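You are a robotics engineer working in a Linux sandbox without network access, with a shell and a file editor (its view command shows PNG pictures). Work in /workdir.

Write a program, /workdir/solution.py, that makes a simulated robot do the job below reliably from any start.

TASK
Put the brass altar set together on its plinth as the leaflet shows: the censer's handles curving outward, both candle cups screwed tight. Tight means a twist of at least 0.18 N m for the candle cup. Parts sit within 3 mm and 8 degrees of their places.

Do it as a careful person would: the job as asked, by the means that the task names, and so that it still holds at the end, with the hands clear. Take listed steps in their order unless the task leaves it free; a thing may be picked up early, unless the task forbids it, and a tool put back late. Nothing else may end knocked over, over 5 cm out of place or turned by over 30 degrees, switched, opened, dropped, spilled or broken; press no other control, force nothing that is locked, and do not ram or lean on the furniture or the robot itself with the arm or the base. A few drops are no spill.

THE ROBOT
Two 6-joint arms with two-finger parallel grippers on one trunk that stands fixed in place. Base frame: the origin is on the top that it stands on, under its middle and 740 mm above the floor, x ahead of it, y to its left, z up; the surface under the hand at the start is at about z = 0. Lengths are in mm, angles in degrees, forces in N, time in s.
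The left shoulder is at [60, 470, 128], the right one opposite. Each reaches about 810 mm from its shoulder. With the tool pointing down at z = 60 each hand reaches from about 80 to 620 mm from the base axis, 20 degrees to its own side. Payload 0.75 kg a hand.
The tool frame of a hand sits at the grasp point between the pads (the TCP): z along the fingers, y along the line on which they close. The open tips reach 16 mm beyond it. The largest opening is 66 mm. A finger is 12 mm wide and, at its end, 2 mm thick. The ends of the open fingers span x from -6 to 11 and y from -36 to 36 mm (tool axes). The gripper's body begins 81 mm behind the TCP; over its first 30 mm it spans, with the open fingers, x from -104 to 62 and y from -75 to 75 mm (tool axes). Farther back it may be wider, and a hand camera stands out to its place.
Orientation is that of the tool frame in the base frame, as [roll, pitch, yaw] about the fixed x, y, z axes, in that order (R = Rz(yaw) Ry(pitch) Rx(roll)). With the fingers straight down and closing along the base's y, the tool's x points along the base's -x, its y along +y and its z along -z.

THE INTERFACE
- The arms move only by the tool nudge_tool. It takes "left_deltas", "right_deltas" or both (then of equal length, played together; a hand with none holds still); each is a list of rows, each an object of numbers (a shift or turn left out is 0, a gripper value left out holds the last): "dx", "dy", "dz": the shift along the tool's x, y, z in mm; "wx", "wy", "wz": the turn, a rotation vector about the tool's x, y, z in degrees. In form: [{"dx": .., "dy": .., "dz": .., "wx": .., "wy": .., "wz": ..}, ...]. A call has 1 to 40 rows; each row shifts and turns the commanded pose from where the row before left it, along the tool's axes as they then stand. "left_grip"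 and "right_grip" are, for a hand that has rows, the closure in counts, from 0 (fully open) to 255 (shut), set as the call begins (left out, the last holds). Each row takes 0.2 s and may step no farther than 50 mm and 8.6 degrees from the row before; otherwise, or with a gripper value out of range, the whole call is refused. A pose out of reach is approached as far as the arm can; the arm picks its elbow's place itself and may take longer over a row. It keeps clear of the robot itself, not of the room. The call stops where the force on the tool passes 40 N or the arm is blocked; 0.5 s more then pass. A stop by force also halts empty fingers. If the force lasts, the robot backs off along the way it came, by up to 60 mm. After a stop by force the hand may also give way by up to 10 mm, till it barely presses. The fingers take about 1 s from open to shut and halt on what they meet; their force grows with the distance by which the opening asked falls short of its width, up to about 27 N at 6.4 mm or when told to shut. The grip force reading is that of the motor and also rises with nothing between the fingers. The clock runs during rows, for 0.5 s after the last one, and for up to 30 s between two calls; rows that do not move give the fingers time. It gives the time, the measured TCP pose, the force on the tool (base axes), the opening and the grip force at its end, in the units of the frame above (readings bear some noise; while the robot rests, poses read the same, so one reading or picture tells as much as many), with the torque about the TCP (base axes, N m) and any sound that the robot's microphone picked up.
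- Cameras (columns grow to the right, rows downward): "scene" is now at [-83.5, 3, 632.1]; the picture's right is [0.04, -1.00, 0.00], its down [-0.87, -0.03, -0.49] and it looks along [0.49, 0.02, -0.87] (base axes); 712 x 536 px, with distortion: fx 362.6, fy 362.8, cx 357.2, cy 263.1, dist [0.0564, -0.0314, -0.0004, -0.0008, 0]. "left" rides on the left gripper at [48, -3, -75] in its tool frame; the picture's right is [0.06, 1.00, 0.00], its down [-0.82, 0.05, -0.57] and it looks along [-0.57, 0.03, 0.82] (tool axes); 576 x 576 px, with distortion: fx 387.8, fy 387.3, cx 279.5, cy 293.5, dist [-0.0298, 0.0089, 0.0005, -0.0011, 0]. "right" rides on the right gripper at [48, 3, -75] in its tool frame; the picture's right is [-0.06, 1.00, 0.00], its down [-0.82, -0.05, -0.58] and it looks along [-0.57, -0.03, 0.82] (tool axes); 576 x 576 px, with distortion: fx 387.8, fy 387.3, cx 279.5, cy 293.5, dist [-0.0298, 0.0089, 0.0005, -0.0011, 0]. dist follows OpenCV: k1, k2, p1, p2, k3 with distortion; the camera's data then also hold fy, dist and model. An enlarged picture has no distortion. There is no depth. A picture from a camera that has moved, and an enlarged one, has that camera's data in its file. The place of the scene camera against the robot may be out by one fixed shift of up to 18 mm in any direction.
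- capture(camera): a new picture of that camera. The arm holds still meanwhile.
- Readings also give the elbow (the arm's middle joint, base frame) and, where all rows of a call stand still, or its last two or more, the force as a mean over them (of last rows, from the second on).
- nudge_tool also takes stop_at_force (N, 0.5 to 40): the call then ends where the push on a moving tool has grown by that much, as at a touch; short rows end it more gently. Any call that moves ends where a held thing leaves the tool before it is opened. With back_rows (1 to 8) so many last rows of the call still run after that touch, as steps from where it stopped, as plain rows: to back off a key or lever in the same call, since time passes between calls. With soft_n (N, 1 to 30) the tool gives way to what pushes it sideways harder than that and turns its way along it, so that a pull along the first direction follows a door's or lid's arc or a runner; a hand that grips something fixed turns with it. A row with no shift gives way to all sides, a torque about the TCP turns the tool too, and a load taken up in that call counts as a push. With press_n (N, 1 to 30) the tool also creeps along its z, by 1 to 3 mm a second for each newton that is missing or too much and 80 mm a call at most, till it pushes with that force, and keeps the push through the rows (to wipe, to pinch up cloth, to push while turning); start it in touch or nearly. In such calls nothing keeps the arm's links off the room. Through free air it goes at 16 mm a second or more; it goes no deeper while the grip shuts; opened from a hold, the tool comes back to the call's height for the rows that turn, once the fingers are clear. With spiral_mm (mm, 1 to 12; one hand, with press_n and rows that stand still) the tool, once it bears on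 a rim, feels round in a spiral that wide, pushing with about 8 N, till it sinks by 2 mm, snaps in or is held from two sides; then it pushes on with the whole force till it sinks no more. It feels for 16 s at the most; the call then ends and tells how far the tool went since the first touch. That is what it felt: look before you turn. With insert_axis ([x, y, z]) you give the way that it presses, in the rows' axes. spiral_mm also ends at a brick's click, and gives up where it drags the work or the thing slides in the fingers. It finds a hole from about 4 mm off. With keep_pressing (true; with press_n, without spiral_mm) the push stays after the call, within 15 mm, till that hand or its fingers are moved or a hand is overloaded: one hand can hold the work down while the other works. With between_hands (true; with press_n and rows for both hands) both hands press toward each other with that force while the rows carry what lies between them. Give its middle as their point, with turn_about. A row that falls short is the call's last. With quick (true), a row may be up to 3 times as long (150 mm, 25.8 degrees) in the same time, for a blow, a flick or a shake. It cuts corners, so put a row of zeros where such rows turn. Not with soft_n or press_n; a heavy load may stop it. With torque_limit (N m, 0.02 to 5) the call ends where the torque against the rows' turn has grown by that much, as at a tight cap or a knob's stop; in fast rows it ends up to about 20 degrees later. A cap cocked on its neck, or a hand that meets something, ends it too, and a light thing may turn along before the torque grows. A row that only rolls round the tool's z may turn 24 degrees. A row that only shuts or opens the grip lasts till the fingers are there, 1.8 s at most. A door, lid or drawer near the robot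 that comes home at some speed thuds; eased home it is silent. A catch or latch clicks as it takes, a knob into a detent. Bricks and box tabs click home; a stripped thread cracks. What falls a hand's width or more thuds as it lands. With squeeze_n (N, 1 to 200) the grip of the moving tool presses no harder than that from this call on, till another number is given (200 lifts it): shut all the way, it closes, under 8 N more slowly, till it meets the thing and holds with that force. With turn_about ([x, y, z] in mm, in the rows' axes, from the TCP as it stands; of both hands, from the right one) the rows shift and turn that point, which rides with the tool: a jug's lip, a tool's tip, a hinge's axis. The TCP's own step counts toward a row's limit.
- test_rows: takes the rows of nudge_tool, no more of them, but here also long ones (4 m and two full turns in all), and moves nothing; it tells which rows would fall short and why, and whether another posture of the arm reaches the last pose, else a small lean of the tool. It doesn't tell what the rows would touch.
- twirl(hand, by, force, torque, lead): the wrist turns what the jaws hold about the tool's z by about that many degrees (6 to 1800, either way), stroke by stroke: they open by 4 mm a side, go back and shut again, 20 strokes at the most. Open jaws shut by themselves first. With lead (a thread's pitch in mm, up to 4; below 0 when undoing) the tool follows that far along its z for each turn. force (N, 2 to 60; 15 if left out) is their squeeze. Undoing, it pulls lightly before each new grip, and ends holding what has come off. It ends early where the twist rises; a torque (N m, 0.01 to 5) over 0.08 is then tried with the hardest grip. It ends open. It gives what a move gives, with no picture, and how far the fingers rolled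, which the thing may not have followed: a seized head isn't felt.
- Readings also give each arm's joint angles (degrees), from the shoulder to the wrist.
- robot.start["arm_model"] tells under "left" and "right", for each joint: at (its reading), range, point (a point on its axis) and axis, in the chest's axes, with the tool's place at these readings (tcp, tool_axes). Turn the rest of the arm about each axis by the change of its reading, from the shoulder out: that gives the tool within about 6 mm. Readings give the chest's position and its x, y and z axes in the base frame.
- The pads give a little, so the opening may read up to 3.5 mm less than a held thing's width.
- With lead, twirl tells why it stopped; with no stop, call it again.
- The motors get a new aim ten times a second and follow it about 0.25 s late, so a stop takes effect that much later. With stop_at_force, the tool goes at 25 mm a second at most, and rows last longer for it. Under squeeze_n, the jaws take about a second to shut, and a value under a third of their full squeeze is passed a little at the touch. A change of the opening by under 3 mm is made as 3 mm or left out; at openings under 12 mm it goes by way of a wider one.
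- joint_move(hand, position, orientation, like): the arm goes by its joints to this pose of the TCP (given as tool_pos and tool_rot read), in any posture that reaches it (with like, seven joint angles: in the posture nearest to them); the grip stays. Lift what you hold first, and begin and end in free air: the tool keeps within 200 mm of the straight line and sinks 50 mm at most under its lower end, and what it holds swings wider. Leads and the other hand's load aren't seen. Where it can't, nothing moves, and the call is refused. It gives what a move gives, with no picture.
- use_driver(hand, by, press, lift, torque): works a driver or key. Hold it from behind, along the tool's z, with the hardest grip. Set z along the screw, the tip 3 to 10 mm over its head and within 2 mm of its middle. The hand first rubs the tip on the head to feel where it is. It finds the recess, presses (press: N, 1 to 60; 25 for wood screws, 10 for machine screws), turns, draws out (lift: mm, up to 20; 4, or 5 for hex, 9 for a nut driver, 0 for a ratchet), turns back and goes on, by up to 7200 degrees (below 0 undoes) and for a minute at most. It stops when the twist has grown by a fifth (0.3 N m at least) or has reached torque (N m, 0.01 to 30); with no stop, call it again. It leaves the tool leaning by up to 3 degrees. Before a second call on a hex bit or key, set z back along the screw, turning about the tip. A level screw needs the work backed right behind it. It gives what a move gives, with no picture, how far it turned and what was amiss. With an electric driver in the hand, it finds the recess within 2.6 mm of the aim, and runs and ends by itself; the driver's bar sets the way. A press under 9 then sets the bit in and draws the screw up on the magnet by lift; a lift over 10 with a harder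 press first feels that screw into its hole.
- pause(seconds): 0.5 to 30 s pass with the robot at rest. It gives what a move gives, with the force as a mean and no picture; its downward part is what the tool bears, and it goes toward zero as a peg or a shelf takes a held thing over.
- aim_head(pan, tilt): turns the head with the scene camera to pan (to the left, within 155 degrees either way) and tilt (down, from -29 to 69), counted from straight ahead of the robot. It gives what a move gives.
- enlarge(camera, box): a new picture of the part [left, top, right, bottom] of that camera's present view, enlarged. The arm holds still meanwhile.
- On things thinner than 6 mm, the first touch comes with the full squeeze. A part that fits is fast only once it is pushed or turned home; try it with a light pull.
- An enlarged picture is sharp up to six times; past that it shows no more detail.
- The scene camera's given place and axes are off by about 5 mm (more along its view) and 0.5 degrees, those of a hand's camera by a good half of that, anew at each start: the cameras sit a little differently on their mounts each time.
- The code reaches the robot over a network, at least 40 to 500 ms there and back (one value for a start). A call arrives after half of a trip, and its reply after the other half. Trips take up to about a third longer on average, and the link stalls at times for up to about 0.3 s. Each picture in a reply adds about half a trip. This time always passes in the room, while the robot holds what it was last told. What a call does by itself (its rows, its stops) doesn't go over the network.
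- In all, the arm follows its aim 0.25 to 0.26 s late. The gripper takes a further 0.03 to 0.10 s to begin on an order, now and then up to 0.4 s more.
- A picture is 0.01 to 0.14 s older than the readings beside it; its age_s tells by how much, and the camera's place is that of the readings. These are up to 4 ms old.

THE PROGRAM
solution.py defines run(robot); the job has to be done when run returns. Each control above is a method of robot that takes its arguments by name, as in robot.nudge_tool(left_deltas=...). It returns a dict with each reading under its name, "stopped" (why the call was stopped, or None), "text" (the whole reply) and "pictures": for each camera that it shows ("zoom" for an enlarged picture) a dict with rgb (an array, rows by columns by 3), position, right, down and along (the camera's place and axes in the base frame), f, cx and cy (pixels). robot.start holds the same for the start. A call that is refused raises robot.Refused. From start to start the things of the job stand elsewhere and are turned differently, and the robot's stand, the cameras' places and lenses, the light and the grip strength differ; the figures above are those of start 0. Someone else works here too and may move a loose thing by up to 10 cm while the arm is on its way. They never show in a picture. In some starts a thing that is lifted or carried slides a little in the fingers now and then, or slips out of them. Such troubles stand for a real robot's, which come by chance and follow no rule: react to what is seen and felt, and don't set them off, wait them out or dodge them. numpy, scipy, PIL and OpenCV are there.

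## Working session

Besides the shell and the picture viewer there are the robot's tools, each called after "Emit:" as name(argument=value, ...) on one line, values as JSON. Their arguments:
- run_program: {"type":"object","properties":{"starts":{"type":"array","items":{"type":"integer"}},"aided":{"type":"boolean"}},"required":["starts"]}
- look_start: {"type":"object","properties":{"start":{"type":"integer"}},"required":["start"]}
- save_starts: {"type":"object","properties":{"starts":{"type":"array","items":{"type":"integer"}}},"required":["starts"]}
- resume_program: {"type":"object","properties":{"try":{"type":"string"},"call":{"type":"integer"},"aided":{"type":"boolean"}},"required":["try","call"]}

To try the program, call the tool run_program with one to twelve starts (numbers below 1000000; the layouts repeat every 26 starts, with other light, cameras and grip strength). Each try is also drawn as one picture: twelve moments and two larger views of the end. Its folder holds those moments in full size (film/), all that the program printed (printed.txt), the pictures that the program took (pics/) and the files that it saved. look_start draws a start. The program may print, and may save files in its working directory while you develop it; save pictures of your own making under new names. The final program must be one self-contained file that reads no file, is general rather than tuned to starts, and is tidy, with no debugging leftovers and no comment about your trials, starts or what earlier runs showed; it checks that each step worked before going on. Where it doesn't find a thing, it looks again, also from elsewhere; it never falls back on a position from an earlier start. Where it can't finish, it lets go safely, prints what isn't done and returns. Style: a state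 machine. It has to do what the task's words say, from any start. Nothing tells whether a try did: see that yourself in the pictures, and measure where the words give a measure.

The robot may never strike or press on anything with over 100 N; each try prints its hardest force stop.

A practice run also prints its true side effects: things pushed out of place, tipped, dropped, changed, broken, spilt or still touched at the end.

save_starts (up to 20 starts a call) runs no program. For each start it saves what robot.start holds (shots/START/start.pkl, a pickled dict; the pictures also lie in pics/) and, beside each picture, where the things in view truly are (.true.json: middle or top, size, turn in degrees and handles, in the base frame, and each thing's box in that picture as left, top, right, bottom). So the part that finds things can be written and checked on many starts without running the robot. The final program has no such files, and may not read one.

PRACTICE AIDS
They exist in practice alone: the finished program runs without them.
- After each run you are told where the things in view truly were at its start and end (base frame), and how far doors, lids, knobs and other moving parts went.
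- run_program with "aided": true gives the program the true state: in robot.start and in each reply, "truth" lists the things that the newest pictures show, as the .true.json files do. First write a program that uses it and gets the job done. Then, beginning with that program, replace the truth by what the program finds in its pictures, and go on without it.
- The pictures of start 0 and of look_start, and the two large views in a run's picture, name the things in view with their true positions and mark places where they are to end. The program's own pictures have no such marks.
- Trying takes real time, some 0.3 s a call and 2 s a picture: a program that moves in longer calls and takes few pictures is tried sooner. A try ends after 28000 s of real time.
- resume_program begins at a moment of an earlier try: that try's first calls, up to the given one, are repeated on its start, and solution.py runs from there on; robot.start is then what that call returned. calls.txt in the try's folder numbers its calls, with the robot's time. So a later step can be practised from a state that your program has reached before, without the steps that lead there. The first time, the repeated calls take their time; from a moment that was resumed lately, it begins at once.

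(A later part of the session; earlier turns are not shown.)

```bash
cd /workdir && cat src/d_arm.py
```

```text
from c_vision import *


# ---------------------------------------------------------------- the arms

class Trouble(Exception):
    """A step did not go as planned."""


UPPER_ARM = np.array([59.55, 0.0, 300.0])
FOREARM, WRIST_TO_TOOL = 300.0, 199.8
JOINT_EASE = np.array([(-145, -72, 63, -105, 38, -135), (145, 42, 143, 105, 100, 135)], float)
JOINT_LIMITS = np.array([(-165, -92, 28, -165, 18, -165), (165, 64, 168, 165, 120, 165)], float)
JOINT_STOPS = JOINT_LIMITS + [[-9], [5.5]]
MOST_TRIM = np.array([0.3, 0.7, 1.0, 0.5, 0.6, 0.5])
TOUCH = 7.5
ARM_BASE = Mesh("black", lathe([(104, -128), (104, -118), (70, -54), (55, 30)], 16), spacing=8)
UPPER_LINK = Mesh("black", stack([(z, -35, x, -52, 52) for z, x in ((-30, 35), (240, 35), (270, 90), (335, 90))]),
                  spacing=15)
FORE_LINK = Mesh("black", loft([(70, 100, -30), (70, 90, 130), (60, 80, 330)]), spacing=15)

# How far things may be from where they are read: the joints, the shoulder's place and tilt, two lengths, the tool.
LINKAGE_SIGMA = [2.5] * 6 + [2.5] * 3 + [0.6] * 2 + [2.5] * 2 + [1.2] * 3
SLACK_SIGMA = [0.4] * 3 + [0.12] * 3
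MOUNT_SIGMA = [2.5, 2.5, 5.0] + [0.3] * 3


def link_poses(joints, lengths=(0.0, 0.0)):
    """The upper arm, the forearm and the tool, seen from the shoulder."""
    a, s, e, r, p, t = np.moveaxis(joints, -1, 0)
    upper = spin("z", a) @ spin("y", s)
    fore = upper @ shift(UPPER_ARM[0], 0, UPPER_ARM[2] + lengths[0]) @ spin("y", e)
    wrist = fore @ shift(z=FOREARM + lengths[1]) @ spin("z", r) @ spin("y", p) @ spin("z", t)
    return upper, fore, wrist @ shift(z=WRIST_TO_TOOL)


def joints_for(T):
    """The joint angles for tool poses seen from the shoulder; the arm is stretched where they are out of reach."""
    wrist = T[..., :3, 3] - WRIST_TO_TOOL * T[..., :3, 2]
    upper, offset = np.linalg.norm(UPPER_ARM), np.arctan2(UPPER_ARM[0], UPPER_ARM[2])
    bend = np.arccos(np.clip((np.sum(wrist ** 2, axis=-1) - upper ** 2 - FOREARM ** 2) / (2 * upper * FOREARM), -1, 1))
    lean = np.arctan2(np.hypot(wrist[..., 0], wrist[..., 1]), wrist[..., 2])
    lean = lean - np.arctan2(FOREARM * np.sin(bend), upper + FOREARM * np.cos(bend))
    a, s, e = heading(wrist), np.degrees(lean - offset), np.degrees(bend + offset)
    M = inverse(spin("z", a) @ spin("y", s + e)) @ T
    p = np.degrees(np.arccos(np.clip(M[..., 2, 2], -1, 1)))
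    return np.stack([a, s, e, heading(M[..., :2, 2]), p, 180 - heading(M[..., 2, :2]) % 360], axis=-1)


def strain(joints):
    """A cost that grows towards the joints' limits and is infinite beyond them."""
    costs = ((joints - np.clip(joints, *JOINT_EASE)) / (20, 20, 25, 60, 20, 30)) ** 2
    within = np.all(joints == np.clip(joints, *JOINT_LIMITS), axis=-1)
    return np.where(within, np.sum(costs * np.maximum(costs, 1), axis=-1), np.inf)


class Linkage(Frame):
    """Where the tool is, given the joints' readings and the small errors of the arm."""

    size = len(LINKAGE_SIGMA)

    def __init__(self, shoulder):
        super().__init__(shoulder)
        self.shoulder, self.joints, self.errors = shoulder, np.zeros(6), np.zeros(self.size)

    def poses(self, joints, errors=None):
        errors = self.errors if errors is None else errors
        base = self.shoulder @ from_twist(np.r_[errors[6:11], 0])
        upper, fore, tool = link_poses(joints + errors[:6], errors[11:13])
        return base @ upper, base @ fore, base @ tool @ pose(p=errors[13:])

    def solve(self, T):
        """The readings at which the tool truly has the given poses."""
        base = self.shoulder @ from_twist(np.r_[self.errors[6:11], 0])
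        wanted = joints_for(inverse(base) @ T @ pose(p=-self.errors[13:]))
        longer = link_poses(wanted, self.errors[11:13])[2]
        return 2 * wanted - joints_for(longer) - self.errors[:6]

    def turn(self, joints):
        self.joints, self.T, self.known_levers = joints, self.poses(joints)[2], None

    def move(self, step):
        levers = self.known_levers
        self.errors = self.errors + step
        self.turn(self.joints)
        self.known_levers = levers

    def levers(self):
        if self.known_levers is None:
            moved = np.array([self.poses(self.joints, self.errors + step)[2] for step in np.eye(self.size) * 0.01])
            self.known_levers = to_twist(inverse(self.T) @ moved).T / 0.01
        return self.known_levers


class Arm:
    """One arm: its frames and bodies, and how it is moved despite the play of its joints."""

    def __init__(self, robot, side, belief):
        self.robot, self.side, self.belief = robot, side, belief
        self.shoulder = pose(p=np.add(robot.start["chest position"], robot.start["arm_model"][side]["point"][1]).round())
        self.linkage = Linkage(self.shoulder)
        self.tool = Frame(np.eye(4), self.linkage)
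        self.links = [Body(ARM_BASE, self.shoulder), Body(UPPER_LINK, np.eye(4)), Body(FORE_LINK, np.eye(4))]
        self.fingers = [Body(mesh, np.eye(4), self.tool) for mesh in FINGER_ENDS + FINGER_ROOTS]
        self.bodies = self.links + self.fingers + [Body(HAND, np.eye(4), self.tool)]
        mount = inverse(self.read_pose(robot.start)) @ camera_pose(robot.start["pictures"][side])
        self.camera = Camera(robot, side, mount, self.tool)
        for frame, sigma in ((self.linkage, LINKAGE_SIGMA), (self.tool, SLACK_SIGMA), (self.camera, MOUNT_SIGMA)):
            belief.reset(frame, sigma)
        self.take(robot.start)
        self.aim, self.aim_known = self.joints, False
        self.trim = np.zeros((2, 6))
        self.load, self.shut = None, False

    @property
    def joints(self):
        return self.linkage.joints

    @property
    def pose(self):
        return self.tool.world

    @property
    def pinching(self):
        return self.shut and self.opening > 2

    @property
    def twist(self):
        """The torque that resists a clockwise turn about the vertical, from its share in the wrist's last joint."""
        return np.dot(self.reply[self.side + "_torque"], self.pose[:3, 2]) / self.pose[2, 2]

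    def read_pose(self, reply):
        turn = Rotation.from_euler("xyz", reply[self.side + "_tool_rot"], degrees=True)
        return pose(turn.as_matrix(), reply[self.side + "_tool_pos"])

    def place_fingers(self, opening):
        for finger, sign in zip(self.fingers, (1, -1, 1, -1)):
            finger.T = shift(y=sign * opening / 2)

    def take(self, reply):
        self.reply, self.opening = reply, reply[self.side + "_opening"]
        self.place_fingers(self.opening)
        joints = joints_for(inverse(self.shoulder) @ self.read_pose(reply))
        self.belief.fade(self.tool, np.exp(-np.linalg.norm(joints - self.joints) / 60), SLACK_SIGMA)
        self.linkage.turn(joints)
        self.links[1].T, self.links[2].T, _ = self.linkage.poses(joints)

    def solve(self, T):
        return self.linkage.solve(T @ inverse(self.tool.T))

    def call(self, control, **arguments):
        """Runs one of the robot's controls; a stop or a refusal is trouble."""
        try:
            self.take(getattr(self.robot, control)(**arguments))
        except self.robot.Refused as refusal:
            raise Trouble(f"{control} was refused: {refusal}")
        if self.reply["stopped"] or "out of reach" in self.reply["text"]:
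            self.aim_known = False
        if self.reply["stopped"]:
            raise Trouble(f"the {self.side} arm was stopped: {self.reply['stopped']}")

    def play_band(self, joints):
        """How far the aim leads each joint while it turns backwards, and while it turns forwards."""
        reach = (spin("y", joints[1])[0, :3] @ UPPER_ARM + FOREARM * np.sin(np.radians(joints[1] + joints[2]))) / 400
        return self.trim + [(-0.12, -0.1 - 2.1 * reach, -0.6, -0.17, -0.27, -0.17),
                            (0.14, 0.55 - 0.85 * reach, 0.3, 0.17, 0.2, 0.15)]

    def anchor(self):
        """Gives the arm an absolute aim where it stands, since rows only add to the last aim and so do their errors."""
        aim = self.aim
        if not self.aim_known:
            self.aim, aim = self.joints, self.joints + self.play_band(self.joints).mean(0)
        T = self.shoulder @ link_poses(aim)[2]
        with suppress(Trouble):
            self.call("joint_move", hand=self.side, position=T[:3, 3].tolist(), like=self.reply[self.side + "_joint angles"],
                      orientation=Rotation.from_matrix(T[:3, :3]).as_euler("xyz", degrees=True).tolist())
            self.aim, self.aim_known = aim, True

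    def follow(self, path, still=1):
        """Takes the joints through the given readings, one to a row, and tells which way each went last."""
        if not self.aim_known:
            self.anchor()
        aims, last, lead, ways = [self.aim], self.joints, self.aim - self.joints, np.zeros(6, int)
        for joints in path:
            moving = np.abs(joints - last) > 0.04
            ways, last = np.where(moving, np.sign(joints - last), ways), np.where(moving, joints, last)
            backwards, forwards = self.play_band(joints)
            aim = joints + np.select([ways > 0, ways < 0], [forwards, backwards], lead)
            distance, angle = gap(*link_poses(np.array([aims[-1], aim]))[2])
            aims += list(np.linspace(aims[-1], aim, 2 + int(max(distance / 42, angle / 7.5)))[1:])
        poses = link_poses(np.array(aims + aims[-1:] * still))[2]
        rows = [dict(zip(("dx", "dy", "dz", "wx", "wy", "wz"), row))
                for row in to_twist(inverse(poses[:-1]) @ poses[1:]).tolist()]
        for first in range(0, len(rows), 40):
            self.call("nudge_tool", **{self.side + "_deltas": rows[first:first + 40]})
            self.aim = aims[min(first + 40, len(aims) - 1)]
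        if gap(*link_poses(np.array([self.joints, last]))[2])[0] > 25:
            self.aim_known = False
            raise Trouble(f"the {self.side} arm has not followed its way")
        return ways

    def line(self, start, goal, pace):
        """Readings that take the tool straight from one pose to another, so many millimetres apart."""
        distance, angle = gap(start, goal)
        steps = 1 + int(max(distance, 4 * angle) / pace)
        return self.solve(np.array([blend(start, goal, f) for f in np.arange(1, steps + 1) / steps]))

    @staticmethod
    def sweep(corners, pace, ease=True):
        """Readings that lead through corners, the tool at most so many millimetres apart.

        With ease they go gently at both ends and where the arm is stretched, as friction then reads like a push."""
        dense = np.vstack([np.linspace(a, b, 12, endpoint=False) for a, b in zip(corners, corners[1:])] + [corners[-1]])
        poses = link_poses(dense)[2]
        distance, angle = gap(poses[:-1], poses[1:])
        steps = np.maximum.reduce([distance, 4.5 * angle, 4.5 * np.abs(np.diff(dense, axis=0)).max(1)])
        along = np.r_[0, np.cumsum(steps * np.interp(dense[1:, 2], (40, 65), (3 if ease else 1, 1)))]
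        ramp = np.cumsum(np.minimum(pace, (4 if ease else pace) * 1.7 ** np.arange(200.0).clip(0, 20)))
        half = np.r_[ramp[ramp < along[-1] / 2 - 2], along[-1] / 2]
        places = np.r_[half, along[-1] - half[-2::-1], along[-1]]
        return np.array([np.interp(places, along, column) for column in dense.T]).T

    def can_glide(self, start, goal):
        path = self.line(start, goal, 5)
        return np.all((path > JOINT_STOPS[0]) & (path < JOINT_STOPS[1]))

    def backed(self, T, distance):
        """The tool pose drawn back along the fingers, by the distance or as far as the joints allow."""
        poses = (T @ shift(z=-back) for back in np.arange(distance, 0, -8))
        return next((goal for goal in poses if self.can_glide(T, goal)), T)

    def glide(self, goal, pace=4.0, free=True):
        """Moves the tool straight to a pose; in free air, what it misses by improves the play bands."""
        if not self.can_glide(blend(self.pose, goal, 0.8), goal):
            raise Trouble(f"the {self.side} arm cannot go straight there")
        path = self.line(self.pose, goal, pace)
        ways = self.follow(path)
        if free and self.aim_known:
            self.trim += np.clip(path[-1] - self.joints, -1, 1) * np.where(ways == [[-1], [1]], 0.4, 0.15 * np.abs(ways))
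            self.trim = np.clip(self.trim, -MOST_TRIM, MOST_TRIM)

    def creep(self, goal):
        """Glides along the fingers to a pose in ever smaller steps; tells whether it got there without touching down."""
        unloaded = max(self.reply[self.side + "_force"][2], 4)
        for back in (13, 9, 6, 4, 2, 0):
            self.glide(goal @ shift(z=-back), 5, free=back > 9)
            excess = self.reply[self.side + "_force"][2] - unloaded - TOUCH
            if excess > 0:
                self.glide(shift(z=1 + excess / 5) @ self.pose, free=False)
                return False
        return True

    def settle(self, goal, point=PINCH, tolerance=0.5, tries=6):
        """Glides until a point of the tool is close enough to where the goal has it, and tells how close."""
        for attempt in range(tries + 1):
            miss = apply(goal, point) - apply(self.pose, point)
            miss = np.linalg.norm(miss * (1, 1, 0.3))
            if attempt == tries or miss < tolerance * (1 + 0.15 * attempt) and gap(goal, self.pose)[1] < 1:
                return miss
            self.glide(goal)

    def grip(self, opening):
        counts, self.shut = int(np.clip(255 * (1 - opening / FULL_OPENING), 0, 255)), opening == 0
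        self.call("nudge_tool", **{self.side + "_deltas": [{"dx": 0.0}], self.side + "_grip": counts})
```

```bash
cd /workdir && cat src/g_machine.py
```

```text
from f_planner import *


# ---------------------------------------------------------------- the job

# The pads square a part up, but it can slide and swing between them.
HELD_SIGMA = np.array([2.5, 0.3, 2.5, 0.4, 4.0, 1.0])
SLIDES = np.array([1, 0, 1, 0, 1, 0])
# The twist, in N m, by which a tight cup resists more than one that still runs on its thread.
TIGHT = 0.185
PATIENCE = 30
HEAD_AHEAD = (8, 58)
HEAD_TURNS = [(45, 58), (-40, 58), (0, 69), (0, 42)]
TABLE_PATCHES = [(430, 200), (430, -120), (200, 180), (200, -150), (520, 20), (380, 430), (380, -400)]


class Assembly:
    """The state machine: each state is a method that returns the next one."""

    def __init__(self, robot):
        self.robot, self.world = robot, World(robot)
        self.arm = self.part = self.place = self.stroke = None
        self.moves, self.shunned, self.twists, self.tight = [], [], [], set()
        self.stops = [(arm, *stop) for arm in self.world.arms for stop in ((430, 5, 0), (370, 10, 50), (330, 0, -50))]
        self.progress = self.tries = self.searches = self.attempts = self.fumbles = self.hard_strokes = 0
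        self.just_surveyed = False

    def run(self):
        state = self.begin
        while state:
            state = self.step(state)

    def step(self, state):
        """Runs a state; whatever goes wrong in it leads to recovery, while patience lasts."""
        try:
            return state()
        except Exception as trouble:
            print(f"Trouble in '{state.__name__}': {trouble}")
            self.tries += 1
            overdue = self.tries - PATIENCE
            return self.recover if overdue < 12 else self.give_up if overdue < 15 else self.report

    # ------------------------------------------------------------ moving

    def other(self, arm):
        return self.world.arms[arm is self.world.arms[0]]

    def travel(self, arm, goal):
        """Takes the hand to a pose, straight or by way of its home, with a wide berth if there is one."""
        room = Room(self.world, arm)
        for margin, stops in itertools.product((22, 7), ([arm.pose, goal], [arm.pose, home_of(arm), goal])):
            ways = [room.way(start, end, margin) for start, end in zip(stops, stops[1:])]
            if None not in ways:
                pace = 30 if self.tries < 5 else 15
                legs = [arm.sweep(leg, pace) for corners in ways for leg in zip(corners, corners[1:])]
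                arm.follow(np.vstack(legs), still=2)
                return arm.anchor()
        raise Trouble(f"no clear way for the {arm.side} arm")

    def park(self, *arms):
        """Takes hands home, and opens the empty ones so that their cameras see between the fingers."""
        for arm in sorted(arms, key=lambda arm: arm.load is not None):
            if gap(arm.pose, home_of(arm))[0] > 60:
                self.travel(arm, home_of(arm))
            if not arm.load and arm.opening < FULL_OPENING - 8:
                arm.grip(FULL_OPENING)

    def point_camera(self, arm, target, distance, lean=0, roll=0):
        """Takes the hand to where its camera sees a point a little above the fingers."""
        goals = []
        for more in (0, 10, 20, 35):
            T = spin("z", heading(target - arm.shoulder[:3, 3])) @ spin("y", 180 - lean - more) @ spin("z", roll)
            goals.append(pose(p=target - apply(T @ arm.camera.T, distance * unit((0, -0.15, 1)))) @ T)
        self.park(self.other(arm))
        self.travel(arm, min(goals, key=lambda T: strain(arm.solve(T))))

    def survey_by_hand(self, target, distance):
        arm = self.world.arms[int(target[1] < 0)]
        self.point_camera(arm, target, distance, roll=(0, 50, -50)[self.tries % 3])
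        self.world.survey(arm.camera.view())

    def lower(self, tool_at, depth=0, leeway=5.0):
        """Lowers the held part until it sticks or is pushed aside; tool_at gives the tool's pose for its height."""
        arm, stalls = self.arm, 0
        height = (arm.pose - tool_at(0))[2, 3]
        while stalls < 2 and height > 0.8:
            step = 10 if 12 < height < depth - 8 and not stalls else 4
            arm.glide(tool_at(max(height - step, -0.5 - stalls)), 2.5, free=False)
            last, height = height, (arm.pose - tool_at(0))[2, 3]
            aside = np.hypot(*((arm.pose - tool_at(height)) @ arm.load.T)[:2, 3])
            stalls = stalls + 1 if last - height < 0.5 or aside > leeway else 0

    # ------------------------------------------------------------ holding

    def shut_on(self, arm, width):
        arm.grip(0)
        if not (arm.pinching and -4.5 < arm.opening - width < 2):
            raise Trouble(f"the fingers have not closed on the {self.part.kind.name}")

    def hold(self, arm, part_pose, tool_pose):
        """From now on the part moves with the hand, which was to take it at the given tool pose."""
        self.arm, arm.load, self.fumbles = arm, self.part, 0
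        pinch, planned = arm.pose @ pose(p=PINCH), tool_pose @ pose(p=PINCH)
        miss = from_twist(to_twist(inverse(pinch) @ planned) * SLIDES)
        self.world.attach(self.part, arm.tool, pinch @ miss @ inverse(planned) @ part_pose, HELD_SIGMA, pinch)

    def lift(self):
        """Frees the held part from the seat that it is in, or from whatever it lies among."""
        arm, engaged = self.arm, self.world.engaged(self.part)
        goal = shift(z=max(25, engaged + 10)) @ arm.pose if engaged else Room(self.world, arm).way_out(arm.pose)
        arm.glide(goal, 6, free=not engaged)

    def allow_slide(self, scale):
        self.world.belief.loosen(self.part, HELD_SIGMA * np.maximum(SLIDES, 0.5) * scale, self.arm.pose @ pose(p=PINCH))

    def find_in_hand(self):
        """Finds the held part in the hand's picture, also where it has slid or swung between the pads."""
        part, held, view = self.part, self.part.T, self.arm.camera.view()
        for scale, angle in [(1, 0)] + [(2.5, angle) for angle in (0, 20, -20, 45, -45, 70, -70)] * self.arm.pinching:
            part.T = pose(p=PINCH) @ spin("y", angle) @ pose(p=-PINCH) @ held
            self.world.belief.reset(part, HELD_SIGMA * scale, self.arm.pose @ pose(p=PINCH))
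            if part in self.world.look([view], [part]):
                return
        part.T = held
        raise Trouble(f"the {part.kind.name} is not seen in the hand")

    def tool_for(self, wanted):
        """The tool pose that gives the held part a pose."""
        return nearest_copy(self.part.kind, wanted, self.part.world) @ inverse(self.part.T)

    def tool_over(self, height):
        """The tool pose that holds the part at a height over its seat, a little aside if the middle keeps failing."""
        aside = 0.55 * np.sqrt(max(self.attempts - 1, 0)) * np.exp(2.4j * self.attempts)
        return self.tool_for(self.world.seat(self.place) @ shift(aside.real, aside.imag, height))

    def tool_on_cup(self, turn, press=0.0):
        return pose(p=apply(self.part.world, CUP.pinches[0].point) - UP * press) @ spin("z", turn) @ self.stroke.grasp

    def swing_round(self, start, end):
        """Turns the open hand about the cup."""
        turns = np.linspace(start, end, 2 + int(abs(end - start) / 7))
        self.arm.follow(self.arm.solve(np.array([self.tool_on_cup(turn) for turn in turns])))

    def turn_cup(self):
        """Turns the gripped cup step by step while feeling the twist: how far it got, and whether the cup resisted.

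        The hand leans lightly on the cup, which keeps the foot in its frame. The stroke also ends where the twist
        is very high or has been high for long, before the pads can slide off."""
        arm, stroke = self.arm, self.stroke
        turn, gripped, felt = stroke.first, arm.opening, []
        press = (self.tool_on_cup(turn) - arm.pose)[2, 3] + 2
        while turn > stroke.last and arm.opening > gripped - 1:
            turn -= 3 if len(felt) < 3 or np.mean(felt[-3:]) > TIGHT / 4 else 9
            arm.follow(arm.solve(self.tool_on_cup(turn, press)[None]))
            self.twists.append(arm.twist)
            felt.append(arm.twist - np.clip(np.median(self.twists), 0.03, 0.09))
            means = np.convolve([0, 0] + felt, np.ones(3) / 3)[2:-2]
            if felt[-1] > 1.4 * TIGHT or means[-1] >= TIGHT or len(felt) > 8 and means[-8:].min() > 0.6 * TIGHT:
                return turn, True
        return turn, False

    def look_at_seat(self, with_bearer=False):
        """Looks from three sides at the part near its place, and tells how far it is from its seat."""
        world, part = self.world, self.part
        point = part.world[:3, 3] + UP * min(part.mesh.middle[2], 20) / 2
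        radius = max(part.mesh.radius + 15, 60)
        cameras = (world.eye, self.other(self.arm).camera)
        seen = world.look_at_set([self.arm.camera.view()] + [camera.closeup(point, radius) for camera in cameras], [part])
        if part not in seen:
            raise Trouble(f"the {part.kind.name} is not where it should be")
        bearer = world.bearer(self.place)
        if with_bearer and not any(bearer in thing.chain() for thing in seen):
            if bearer.parent and self.tries > 6:
                world.forget(bearer)
            raise Trouble(f"the seat of the {self.place} is not where it should be")
        return world.offset(self.place, part)

    def undone(self):
        """The places that are empty, and those whose cups are not tight."""
        seated = self.world.seated
        return [name for name, place in PLACES.items()
                if name not in seated or place.kind is CUP and seated[name] not in self.tight]

    # ------------------------------------------------------------ states: getting to know the table

    def begin(self):
        for arm in self.world.arms:
            arm.follow(arm.sweep([arm.joints, *arm.line(arm.pose, home_of(arm), 100)], 30), still=2)
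            self.world.locate_camera(arm)
        return self.survey

    def survey(self):
        """Brings what is known of the table up to date, with both arms out of the way."""
        world = self.world
        self.park(*world.arms)
        self.robot.aim_head(pan=HEAD_AHEAD[0], tilt=HEAD_AHEAD[1])
        view = world.overview()
        if world.plinth:
            world.follow_plinth(view)
        world.drop_vanished(view)
        world.survey(view)
        self.just_surveyed = True
        return self.calibrate if self.stops and world.plinth else self.choose

    def calibrate(self):
        """Looks at the table from several postures, which shows the errors of the arms and the cameras."""
        world = self.world
        arm, *stop = self.stops.pop(0)
        self.point_camera(arm, world.plinth.middle + (0, np.sign(arm.shoulder[1, 3]) * 60, 0), *stop)
        world.look([arm.camera.view()], [world.plinth] + world.all_of(BLOCK) + world.loose())
        if self.stops:
            return self.calibrate
        for leaflet in world.all_of(LEAFLET):
            world.forget(leaflet)
        return self.survey

    def search(self):
        """Looks for what is missing from one more place: first with the head, then with the hands."""
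        world = self.world
        for part in [part for part in world.loose() if part.quality < 0.8 and not self.searches]:
            world.forget(part)
        turn = self.searches % (len(HEAD_TURNS) + len(TABLE_PATCHES))
        self.searches += 1
        if turn < len(HEAD_TURNS):
            self.park(*world.arms)
            self.robot.aim_head(pan=HEAD_TURNS[turn][0], tilt=HEAD_TURNS[turn][1])
        else:
            self.survey_by_hand(np.r_[TABLE_PATCHES[turn - len(HEAD_TURNS)], 0], 400)
        world.survey(world.overview())
        return self.survey

    def examine(self):
        """Takes a fresh look, from near by, at a part for which there seems to be no way."""
        parts = self.world.loose(PLACES[self.undone()[0]].kind)
        part = parts[self.tries // 2 % len(parts)]
        self.world.forget(part)
        self.survey_by_hand(part.middle, 260)
        return self.survey

    def choose(self):
        """Plans the next step of the leaflet."""
        world, undone = self.world, self.undone()
        if len(PLACES) - len(undone) > self.progress:
            self.progress, self.tries, self.searches, self.shunned = len(PLACES) - len(undone), 0, 0, []
        self.tries += 1
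        if any(arm.load for arm in world.arms):
            return self.decide
        if not undone:
            return self.inspect
        if self.tries > PATIENCE:
            return self.give_up
        kind = PLACES[undone[0]].kind
        self.place = next((name for name in undone if name in world.seated), None)
        if self.place and kind is CUP:
            return self.reach_for_cup
        if not world.plinth or not world.loose(kind):
            return self.search
        self.moves = rescue(world) if not self.progress and self.tries < PATIENCE / 2 else []
        if self.moves:
            return self.reach
        in_the_way = [part for part in world.loose(kind) if overlap(part, world.plinth)]
        for parts in filter(None, (in_the_way, world.loose(kind))):
            self.moves = Route(world, parts, world.open_places(kind), self.shunned).moves
            if self.moves:
                return self.reach
        return self.search if self.tries % 2 and len(world.all_of(kind)) < kind.count else self.examine

    # ------------------------------------------------------------ states: taking a part

    def reach(self):
        """Brings the open hand before the part, and makes sure that all is still as planned."""
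        world, move = self.world, self.moves[0]
        self.arm, self.part = arm, part = move.arm, move.subject
        to_part, doubt = inverse(part.world), world.belief.doubt(part, arm.camera)
        self.park(self.other(arm))
        self.travel(arm, arm.backed(move.tool_pose, standoff(part.mesh, to_part @ move.tool_pose) + 40 * (doubt > 4)))
        arm.grip(move.opening)
        just_surveyed, self.just_surveyed = self.just_surveyed, False
        if not just_surveyed and world.drop_vanished(world.overview()):
            return self.survey
        views = [arm.camera.view(), world.eye.closeup(part.middle, part.mesh.radius + 30)]
        fussy = self.tries < PATIENCE / 2
        if world.look_closely(views, part) < (0.35 if fussy else 0.05):
            world.forget(part)
            world.survey(arm.camera.view())
            return self.survey
        correction = part.world @ to_part
        self.moves[0] = move._replace(part_pose=correction @ move.part_pose, tool_pose=correction @ move.tool_pose)
        distance, angle = gap(self.moves[0].tool_pose, move.tool_pose)
        as_planned = distance < 4 and angle < 6 and doubt <= 4 if fussy else angle < 20
        return self.grasp if as_planned else self.choose

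    def grasp(self):
        arm, part, move = self.arm, self.part, self.moves[0]
        arm.glide(arm.backed(move.tool_pose, standoff(part.mesh, inverse(part.world) @ move.tool_pose) - FINGERTIP), 6)
        if arm.creep(move.tool_pose):
            arm.settle(move.tool_pose, tolerance=0.8, tries=3)
        if gap(arm.pose, move.tool_pose)[0] > 8:
            raise Trouble(f"the hand does not get to the {part.kind.name}")
        self.shut_on(arm, move.width)
        self.hold(arm, move.part_pose, move.tool_pose)
        self.lift()
        self.find_in_hand()
        return self.decide

    def decide(self):
        """Plans on from the way in which the part is really held; a hold that keeps giving trouble is given up."""
        world, part = self.world, self.part
        due = self.tries < PATIENCE and self.fumbles < 2 and part.kind is PLACES[self.undone()[0]].kind
        places = world.open_places(part.kind) if due else []
        self.moves = Route(world, [part], places, self.shunned).moves or [way_to_let_go(world, self.arm)]
        if self.moves[0] is None:
            self.moves = []
            raise Trouble(f"there is no way to go on with the {part.kind.name}")
        return {SEAT: self.carry, SET_DOWN: self.set_down, OFFER: self.hand_over}[self.moves[0].action]

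    def set_down(self):
        world, arm, part, move = self.world, self.arm, self.part, self.moves[0]
        self.park(self.other(arm))
        self.travel(arm, shift(z=25) @ move.tool_pose)
        with suppress(Trouble):
            self.find_in_hand()
        rest = nearest_copy(part.kind, move.part_pose, part.world)
        goal = self.tool_for(rest)
        fingers, hand = height_of_hand(goal, move.opening)
        self.lower(lambda height: shift(z=height + max(0, 1 - fingers, 6 - hand)) @ goal)
        arm.grip(move.opening)
        arm.load = None
        world.attach(part, None, rest, np.add(ON_THE_TABLE, UNWATCHED_SIGMA), pose(p=part.middle))
        arm.glide(arm.backed(arm.pose, standoff(part.mesh, inverse(rest) @ arm.pose)), 6)
        if part in world.look([arm.camera.view()], [part]):
            return self.choose
        world.forget(part)
        return self.survey

    def hand_over(self):
        world, part, (offer, receive) = self.world, self.part, self.moves[:2]
        giver, taker = offer.arm, receive.arm
        grasp = inverse(offer.tool_pose @ part.T) @ receive.tool_pose
        self.park(taker)
        self.travel(giver, offer.tool_pose)
        self.find_in_hand()
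        taker.grip(receive.opening)
        self.travel(taker, taker.backed(part.world @ grasp, 50))
        for back in (28, 0):
            self.allow_slide(0.2)
            if part not in world.look([taker.camera.view(), giver.camera.view()], [part]):
                raise Trouble(f"the {part.kind.name} is not where it is offered")
            taker.glide(part.world @ grasp @ shift(z=-back), 5)
        taker.settle(part.world @ grasp, tolerance=0.7, tries=4)
        self.shut_on(taker, receive.width)
        giver.load = None
        self.hold(taker, part.world, part.world @ grasp)
        giver.grip(offer.opening)
        giver.glide(giver.backed(giver.pose, 50), 6)
        self.park(giver)
        self.find_in_hand()
        return self.decide

    # ------------------------------------------------------------ states: seating a part

    def carry(self):
        move = self.moves[0]
        self.place, self.attempts = move.subject, 0
        self.park(self.other(self.arm))
        self.travel(self.arm, shift(z=PLACES[self.place].depth + HOVER) @ move.tool_pose)
        self.allow_slide(1)
        return self.align

    def align(self):
        """Brings the part just over its seat, until one more look no longer changes what is known."""
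        depth = PLACES[self.place].depth
        for _ in range(5):
            self.allow_slide(0.2)
            before = self.world.offset(self.place, self.part)
            after = self.look_at_seat(with_bearer=True)
            distance, angle = gap(self.tool_over(0), self.moves[0].tool_pose)
            if distance > 12 or angle > 12:
                return self.choose
            near = after[2] < depth + 9 and np.abs(after - before).max() < 1.5
            self.arm.settle(self.tool_over(depth + (3.5 if near else 6)), self.part.T[:3, 3], 0.4 if near else 1.0)
            if near:
                return self.insert
        raise Trouble(f"the {self.part.kind.name} does not keep still")

    def insert(self):
        depth = PLACES[self.place].depth
        self.lower(self.tool_over, depth, leeway=2.2)
        self.allow_slide(0.4)
        height = self.look_at_seat()[2]
        self.attempts += 1
        if height < min(depth - 3.5, 2.5) or height < depth - 4 and self.attempts > 2:
            return self.release
        if self.attempts > 12:
            raise Trouble(f"the {self.part.kind.name} does not go in")
        if height < depth - 4:
            self.arm.glide(self.tool_over(height + 1.5), free=False)
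            return self.insert
        self.arm.glide(shift(z=max(depth + 5 - height, 3)) @ self.arm.pose, free=False)
        return self.align

    def release(self):
        """Lets go, draws back and checks that the part has stayed in its seat."""
        world, arm, part, name = self.world, self.arm, self.part, self.place
        arm.grip(self.moves[0].opening)
        arm.load, self.moves = None, []
        world.take_in(name, part)
        arm.glide(arm.backed(arm.pose, standoff(part.mesh, inverse(part.world) @ arm.pose)), 6)
        with suppress(Trouble):
            self.look_at_seat()
            if world.sits(name, part):
                return self.choose
        world.forget(part)
        return self.survey

    # ------------------------------------------------------------ states: screwing a cup tight

    def reach_for_cup(self):
        self.part, self.moves, self.twists = self.world.seated[self.place], [], []
        self.attempts = self.hard_strokes = 0
        self.stroke = best_stroke(self.world, self.part)
        if self.stroke is None:
            raise Trouble("neither hand can turn the cup")
        self.arm = arm = self.stroke.arm
        self.park(self.other(arm))
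        self.travel(arm, arm.backed(self.tool_on_cup(self.stroke.middle), 45))
        arm.grip(opening_for(CUP.pinches[0].width))
        self.look_at_seat()
        arm.glide(self.tool_on_cup(self.stroke.middle), 5)
        self.swing_round(self.stroke.middle, self.stroke.first)
        return self.screw

    def screw(self):
        """One stroke. The cup has to resist twice running, each time in a fresh grip."""
        arm, stroke, width = self.arm, self.stroke, CUP.pinches[0].width
        arm.anchor()
        self.world.belief.loosen(self.part, RELEASED_SIGMA * 0.3)
        self.look_at_seat()
        arm.settle(self.tool_on_cup(stroke.first), tolerance=0.7, tries=3)
        self.shut_on(arm, width)
        turn, resisted = self.turn_cup()
        arm.grip(opening_for(width))
        self.hard_strokes = self.hard_strokes + 1 if resisted else self.hard_strokes * (stroke.first - turn < 25)
        self.attempts += 1
        done = self.hard_strokes == 2
        self.swing_round(turn, stroke.middle if done else stroke.first)
        if not done and (len(self.twists) > 600 or self.attempts > 70):
            raise Trouble("the cup does not get tight")
        return self.leave_cup if done else self.screw

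    def leave_cup(self):
        """A cup that resists and has sunk by the length of its thread is tight."""
        self.arm.glide(self.arm.backed(self.arm.pose, 45), 6)
        self.world.belief.loosen(self.part, RELEASED_SIGMA * 0.5)
        if self.look_at_seat()[2] > -THREAD * 0.65:
            raise Trouble("the cup resists before it is down")
        self.tight.add(self.part)
        return self.choose

    # ------------------------------------------------------------ states: trouble and the end

    def recover(self):
        """Frees the hands from whatever they were at, and finds out what they still hold."""
        world = self.world
        self.shunned += self.moves[:1]
        self.moves, self.fumbles = [], self.fumbles + 1
        for arm in world.arms:
            if arm is self.arm:
                world.belief.loosen(arm.linkage, np.multiply(LINKAGE_SIGMA, 0.07))
            if arm.load and not arm.pinching:
                world.forget(arm.load)
                arm.load = None
            if arm.pinching and not arm.load:
                arm.grip(opening_for(arm.opening))
            if not arm.load and Room(world, arm).in_transit(arm.pose) < 15:
                with suppress(Trouble):
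                    arm.glide(arm.backed(arm.pose, 50), 6)
        if self.arm and self.arm.load:
            for action in (self.lift, self.find_in_hand):
                with suppress(Trouble):
                    action()
        elif self.part in world.loose():
            world.forget(self.part)
        return self.survey

    def inspect(self):
        """Checks the whole set once more with the hands clear of it; what has left its seat is done again."""
        world = self.world
        self.park(*world.arms)
        cameras = (world.eye, *(arm.camera for arm in world.arms))
        views = [camera.closeup(world.plinth.middle + UP * 70, 200) for camera in cameras]
        topmost = {name: part for name, part in world.seated.items() if part.kind in (LID, HANDLE, CUP)}
        seen = world.look_at_set(views, topmost.values())
        for part in [part for name, part in topmost.items() if part in seen and not world.sits(name, part)]:
            world.forget(part)
        world.drop_vanished(views[0])
        return self.survey if self.undone() and self.tries < PATIENCE else self.report

    def give_up(self):
        """Takes the hands home. A part that is still held is first lowered on the spot until it rests on something."""
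        arm = self.arm
        if arm and arm.load:
            drop = min(apply(arm.load.world, arm.load.mesh.vertices)[:, 2].min(), *height_of_hand(arm.pose, FULL_OPENING))
            goal = shift(z=-drop) @ arm.pose
            self.lower(lambda height: shift(z=height) @ goal)
            arm.grip(opening_for(arm.opening))
            self.world.attach(arm.load, None, arm.load.world, RELEASED_SIGMA)
            arm.load = None
            arm.glide(arm.backed(arm.pose, 50), 6)
        self.park(*self.world.arms)
        return self.report

    def report(self):
        print("Not done: " + ", ".join(self.undone()) if self.undone() else "The altar set is together.")
        return None


def run(robot):
    Assembly(robot).run()
```

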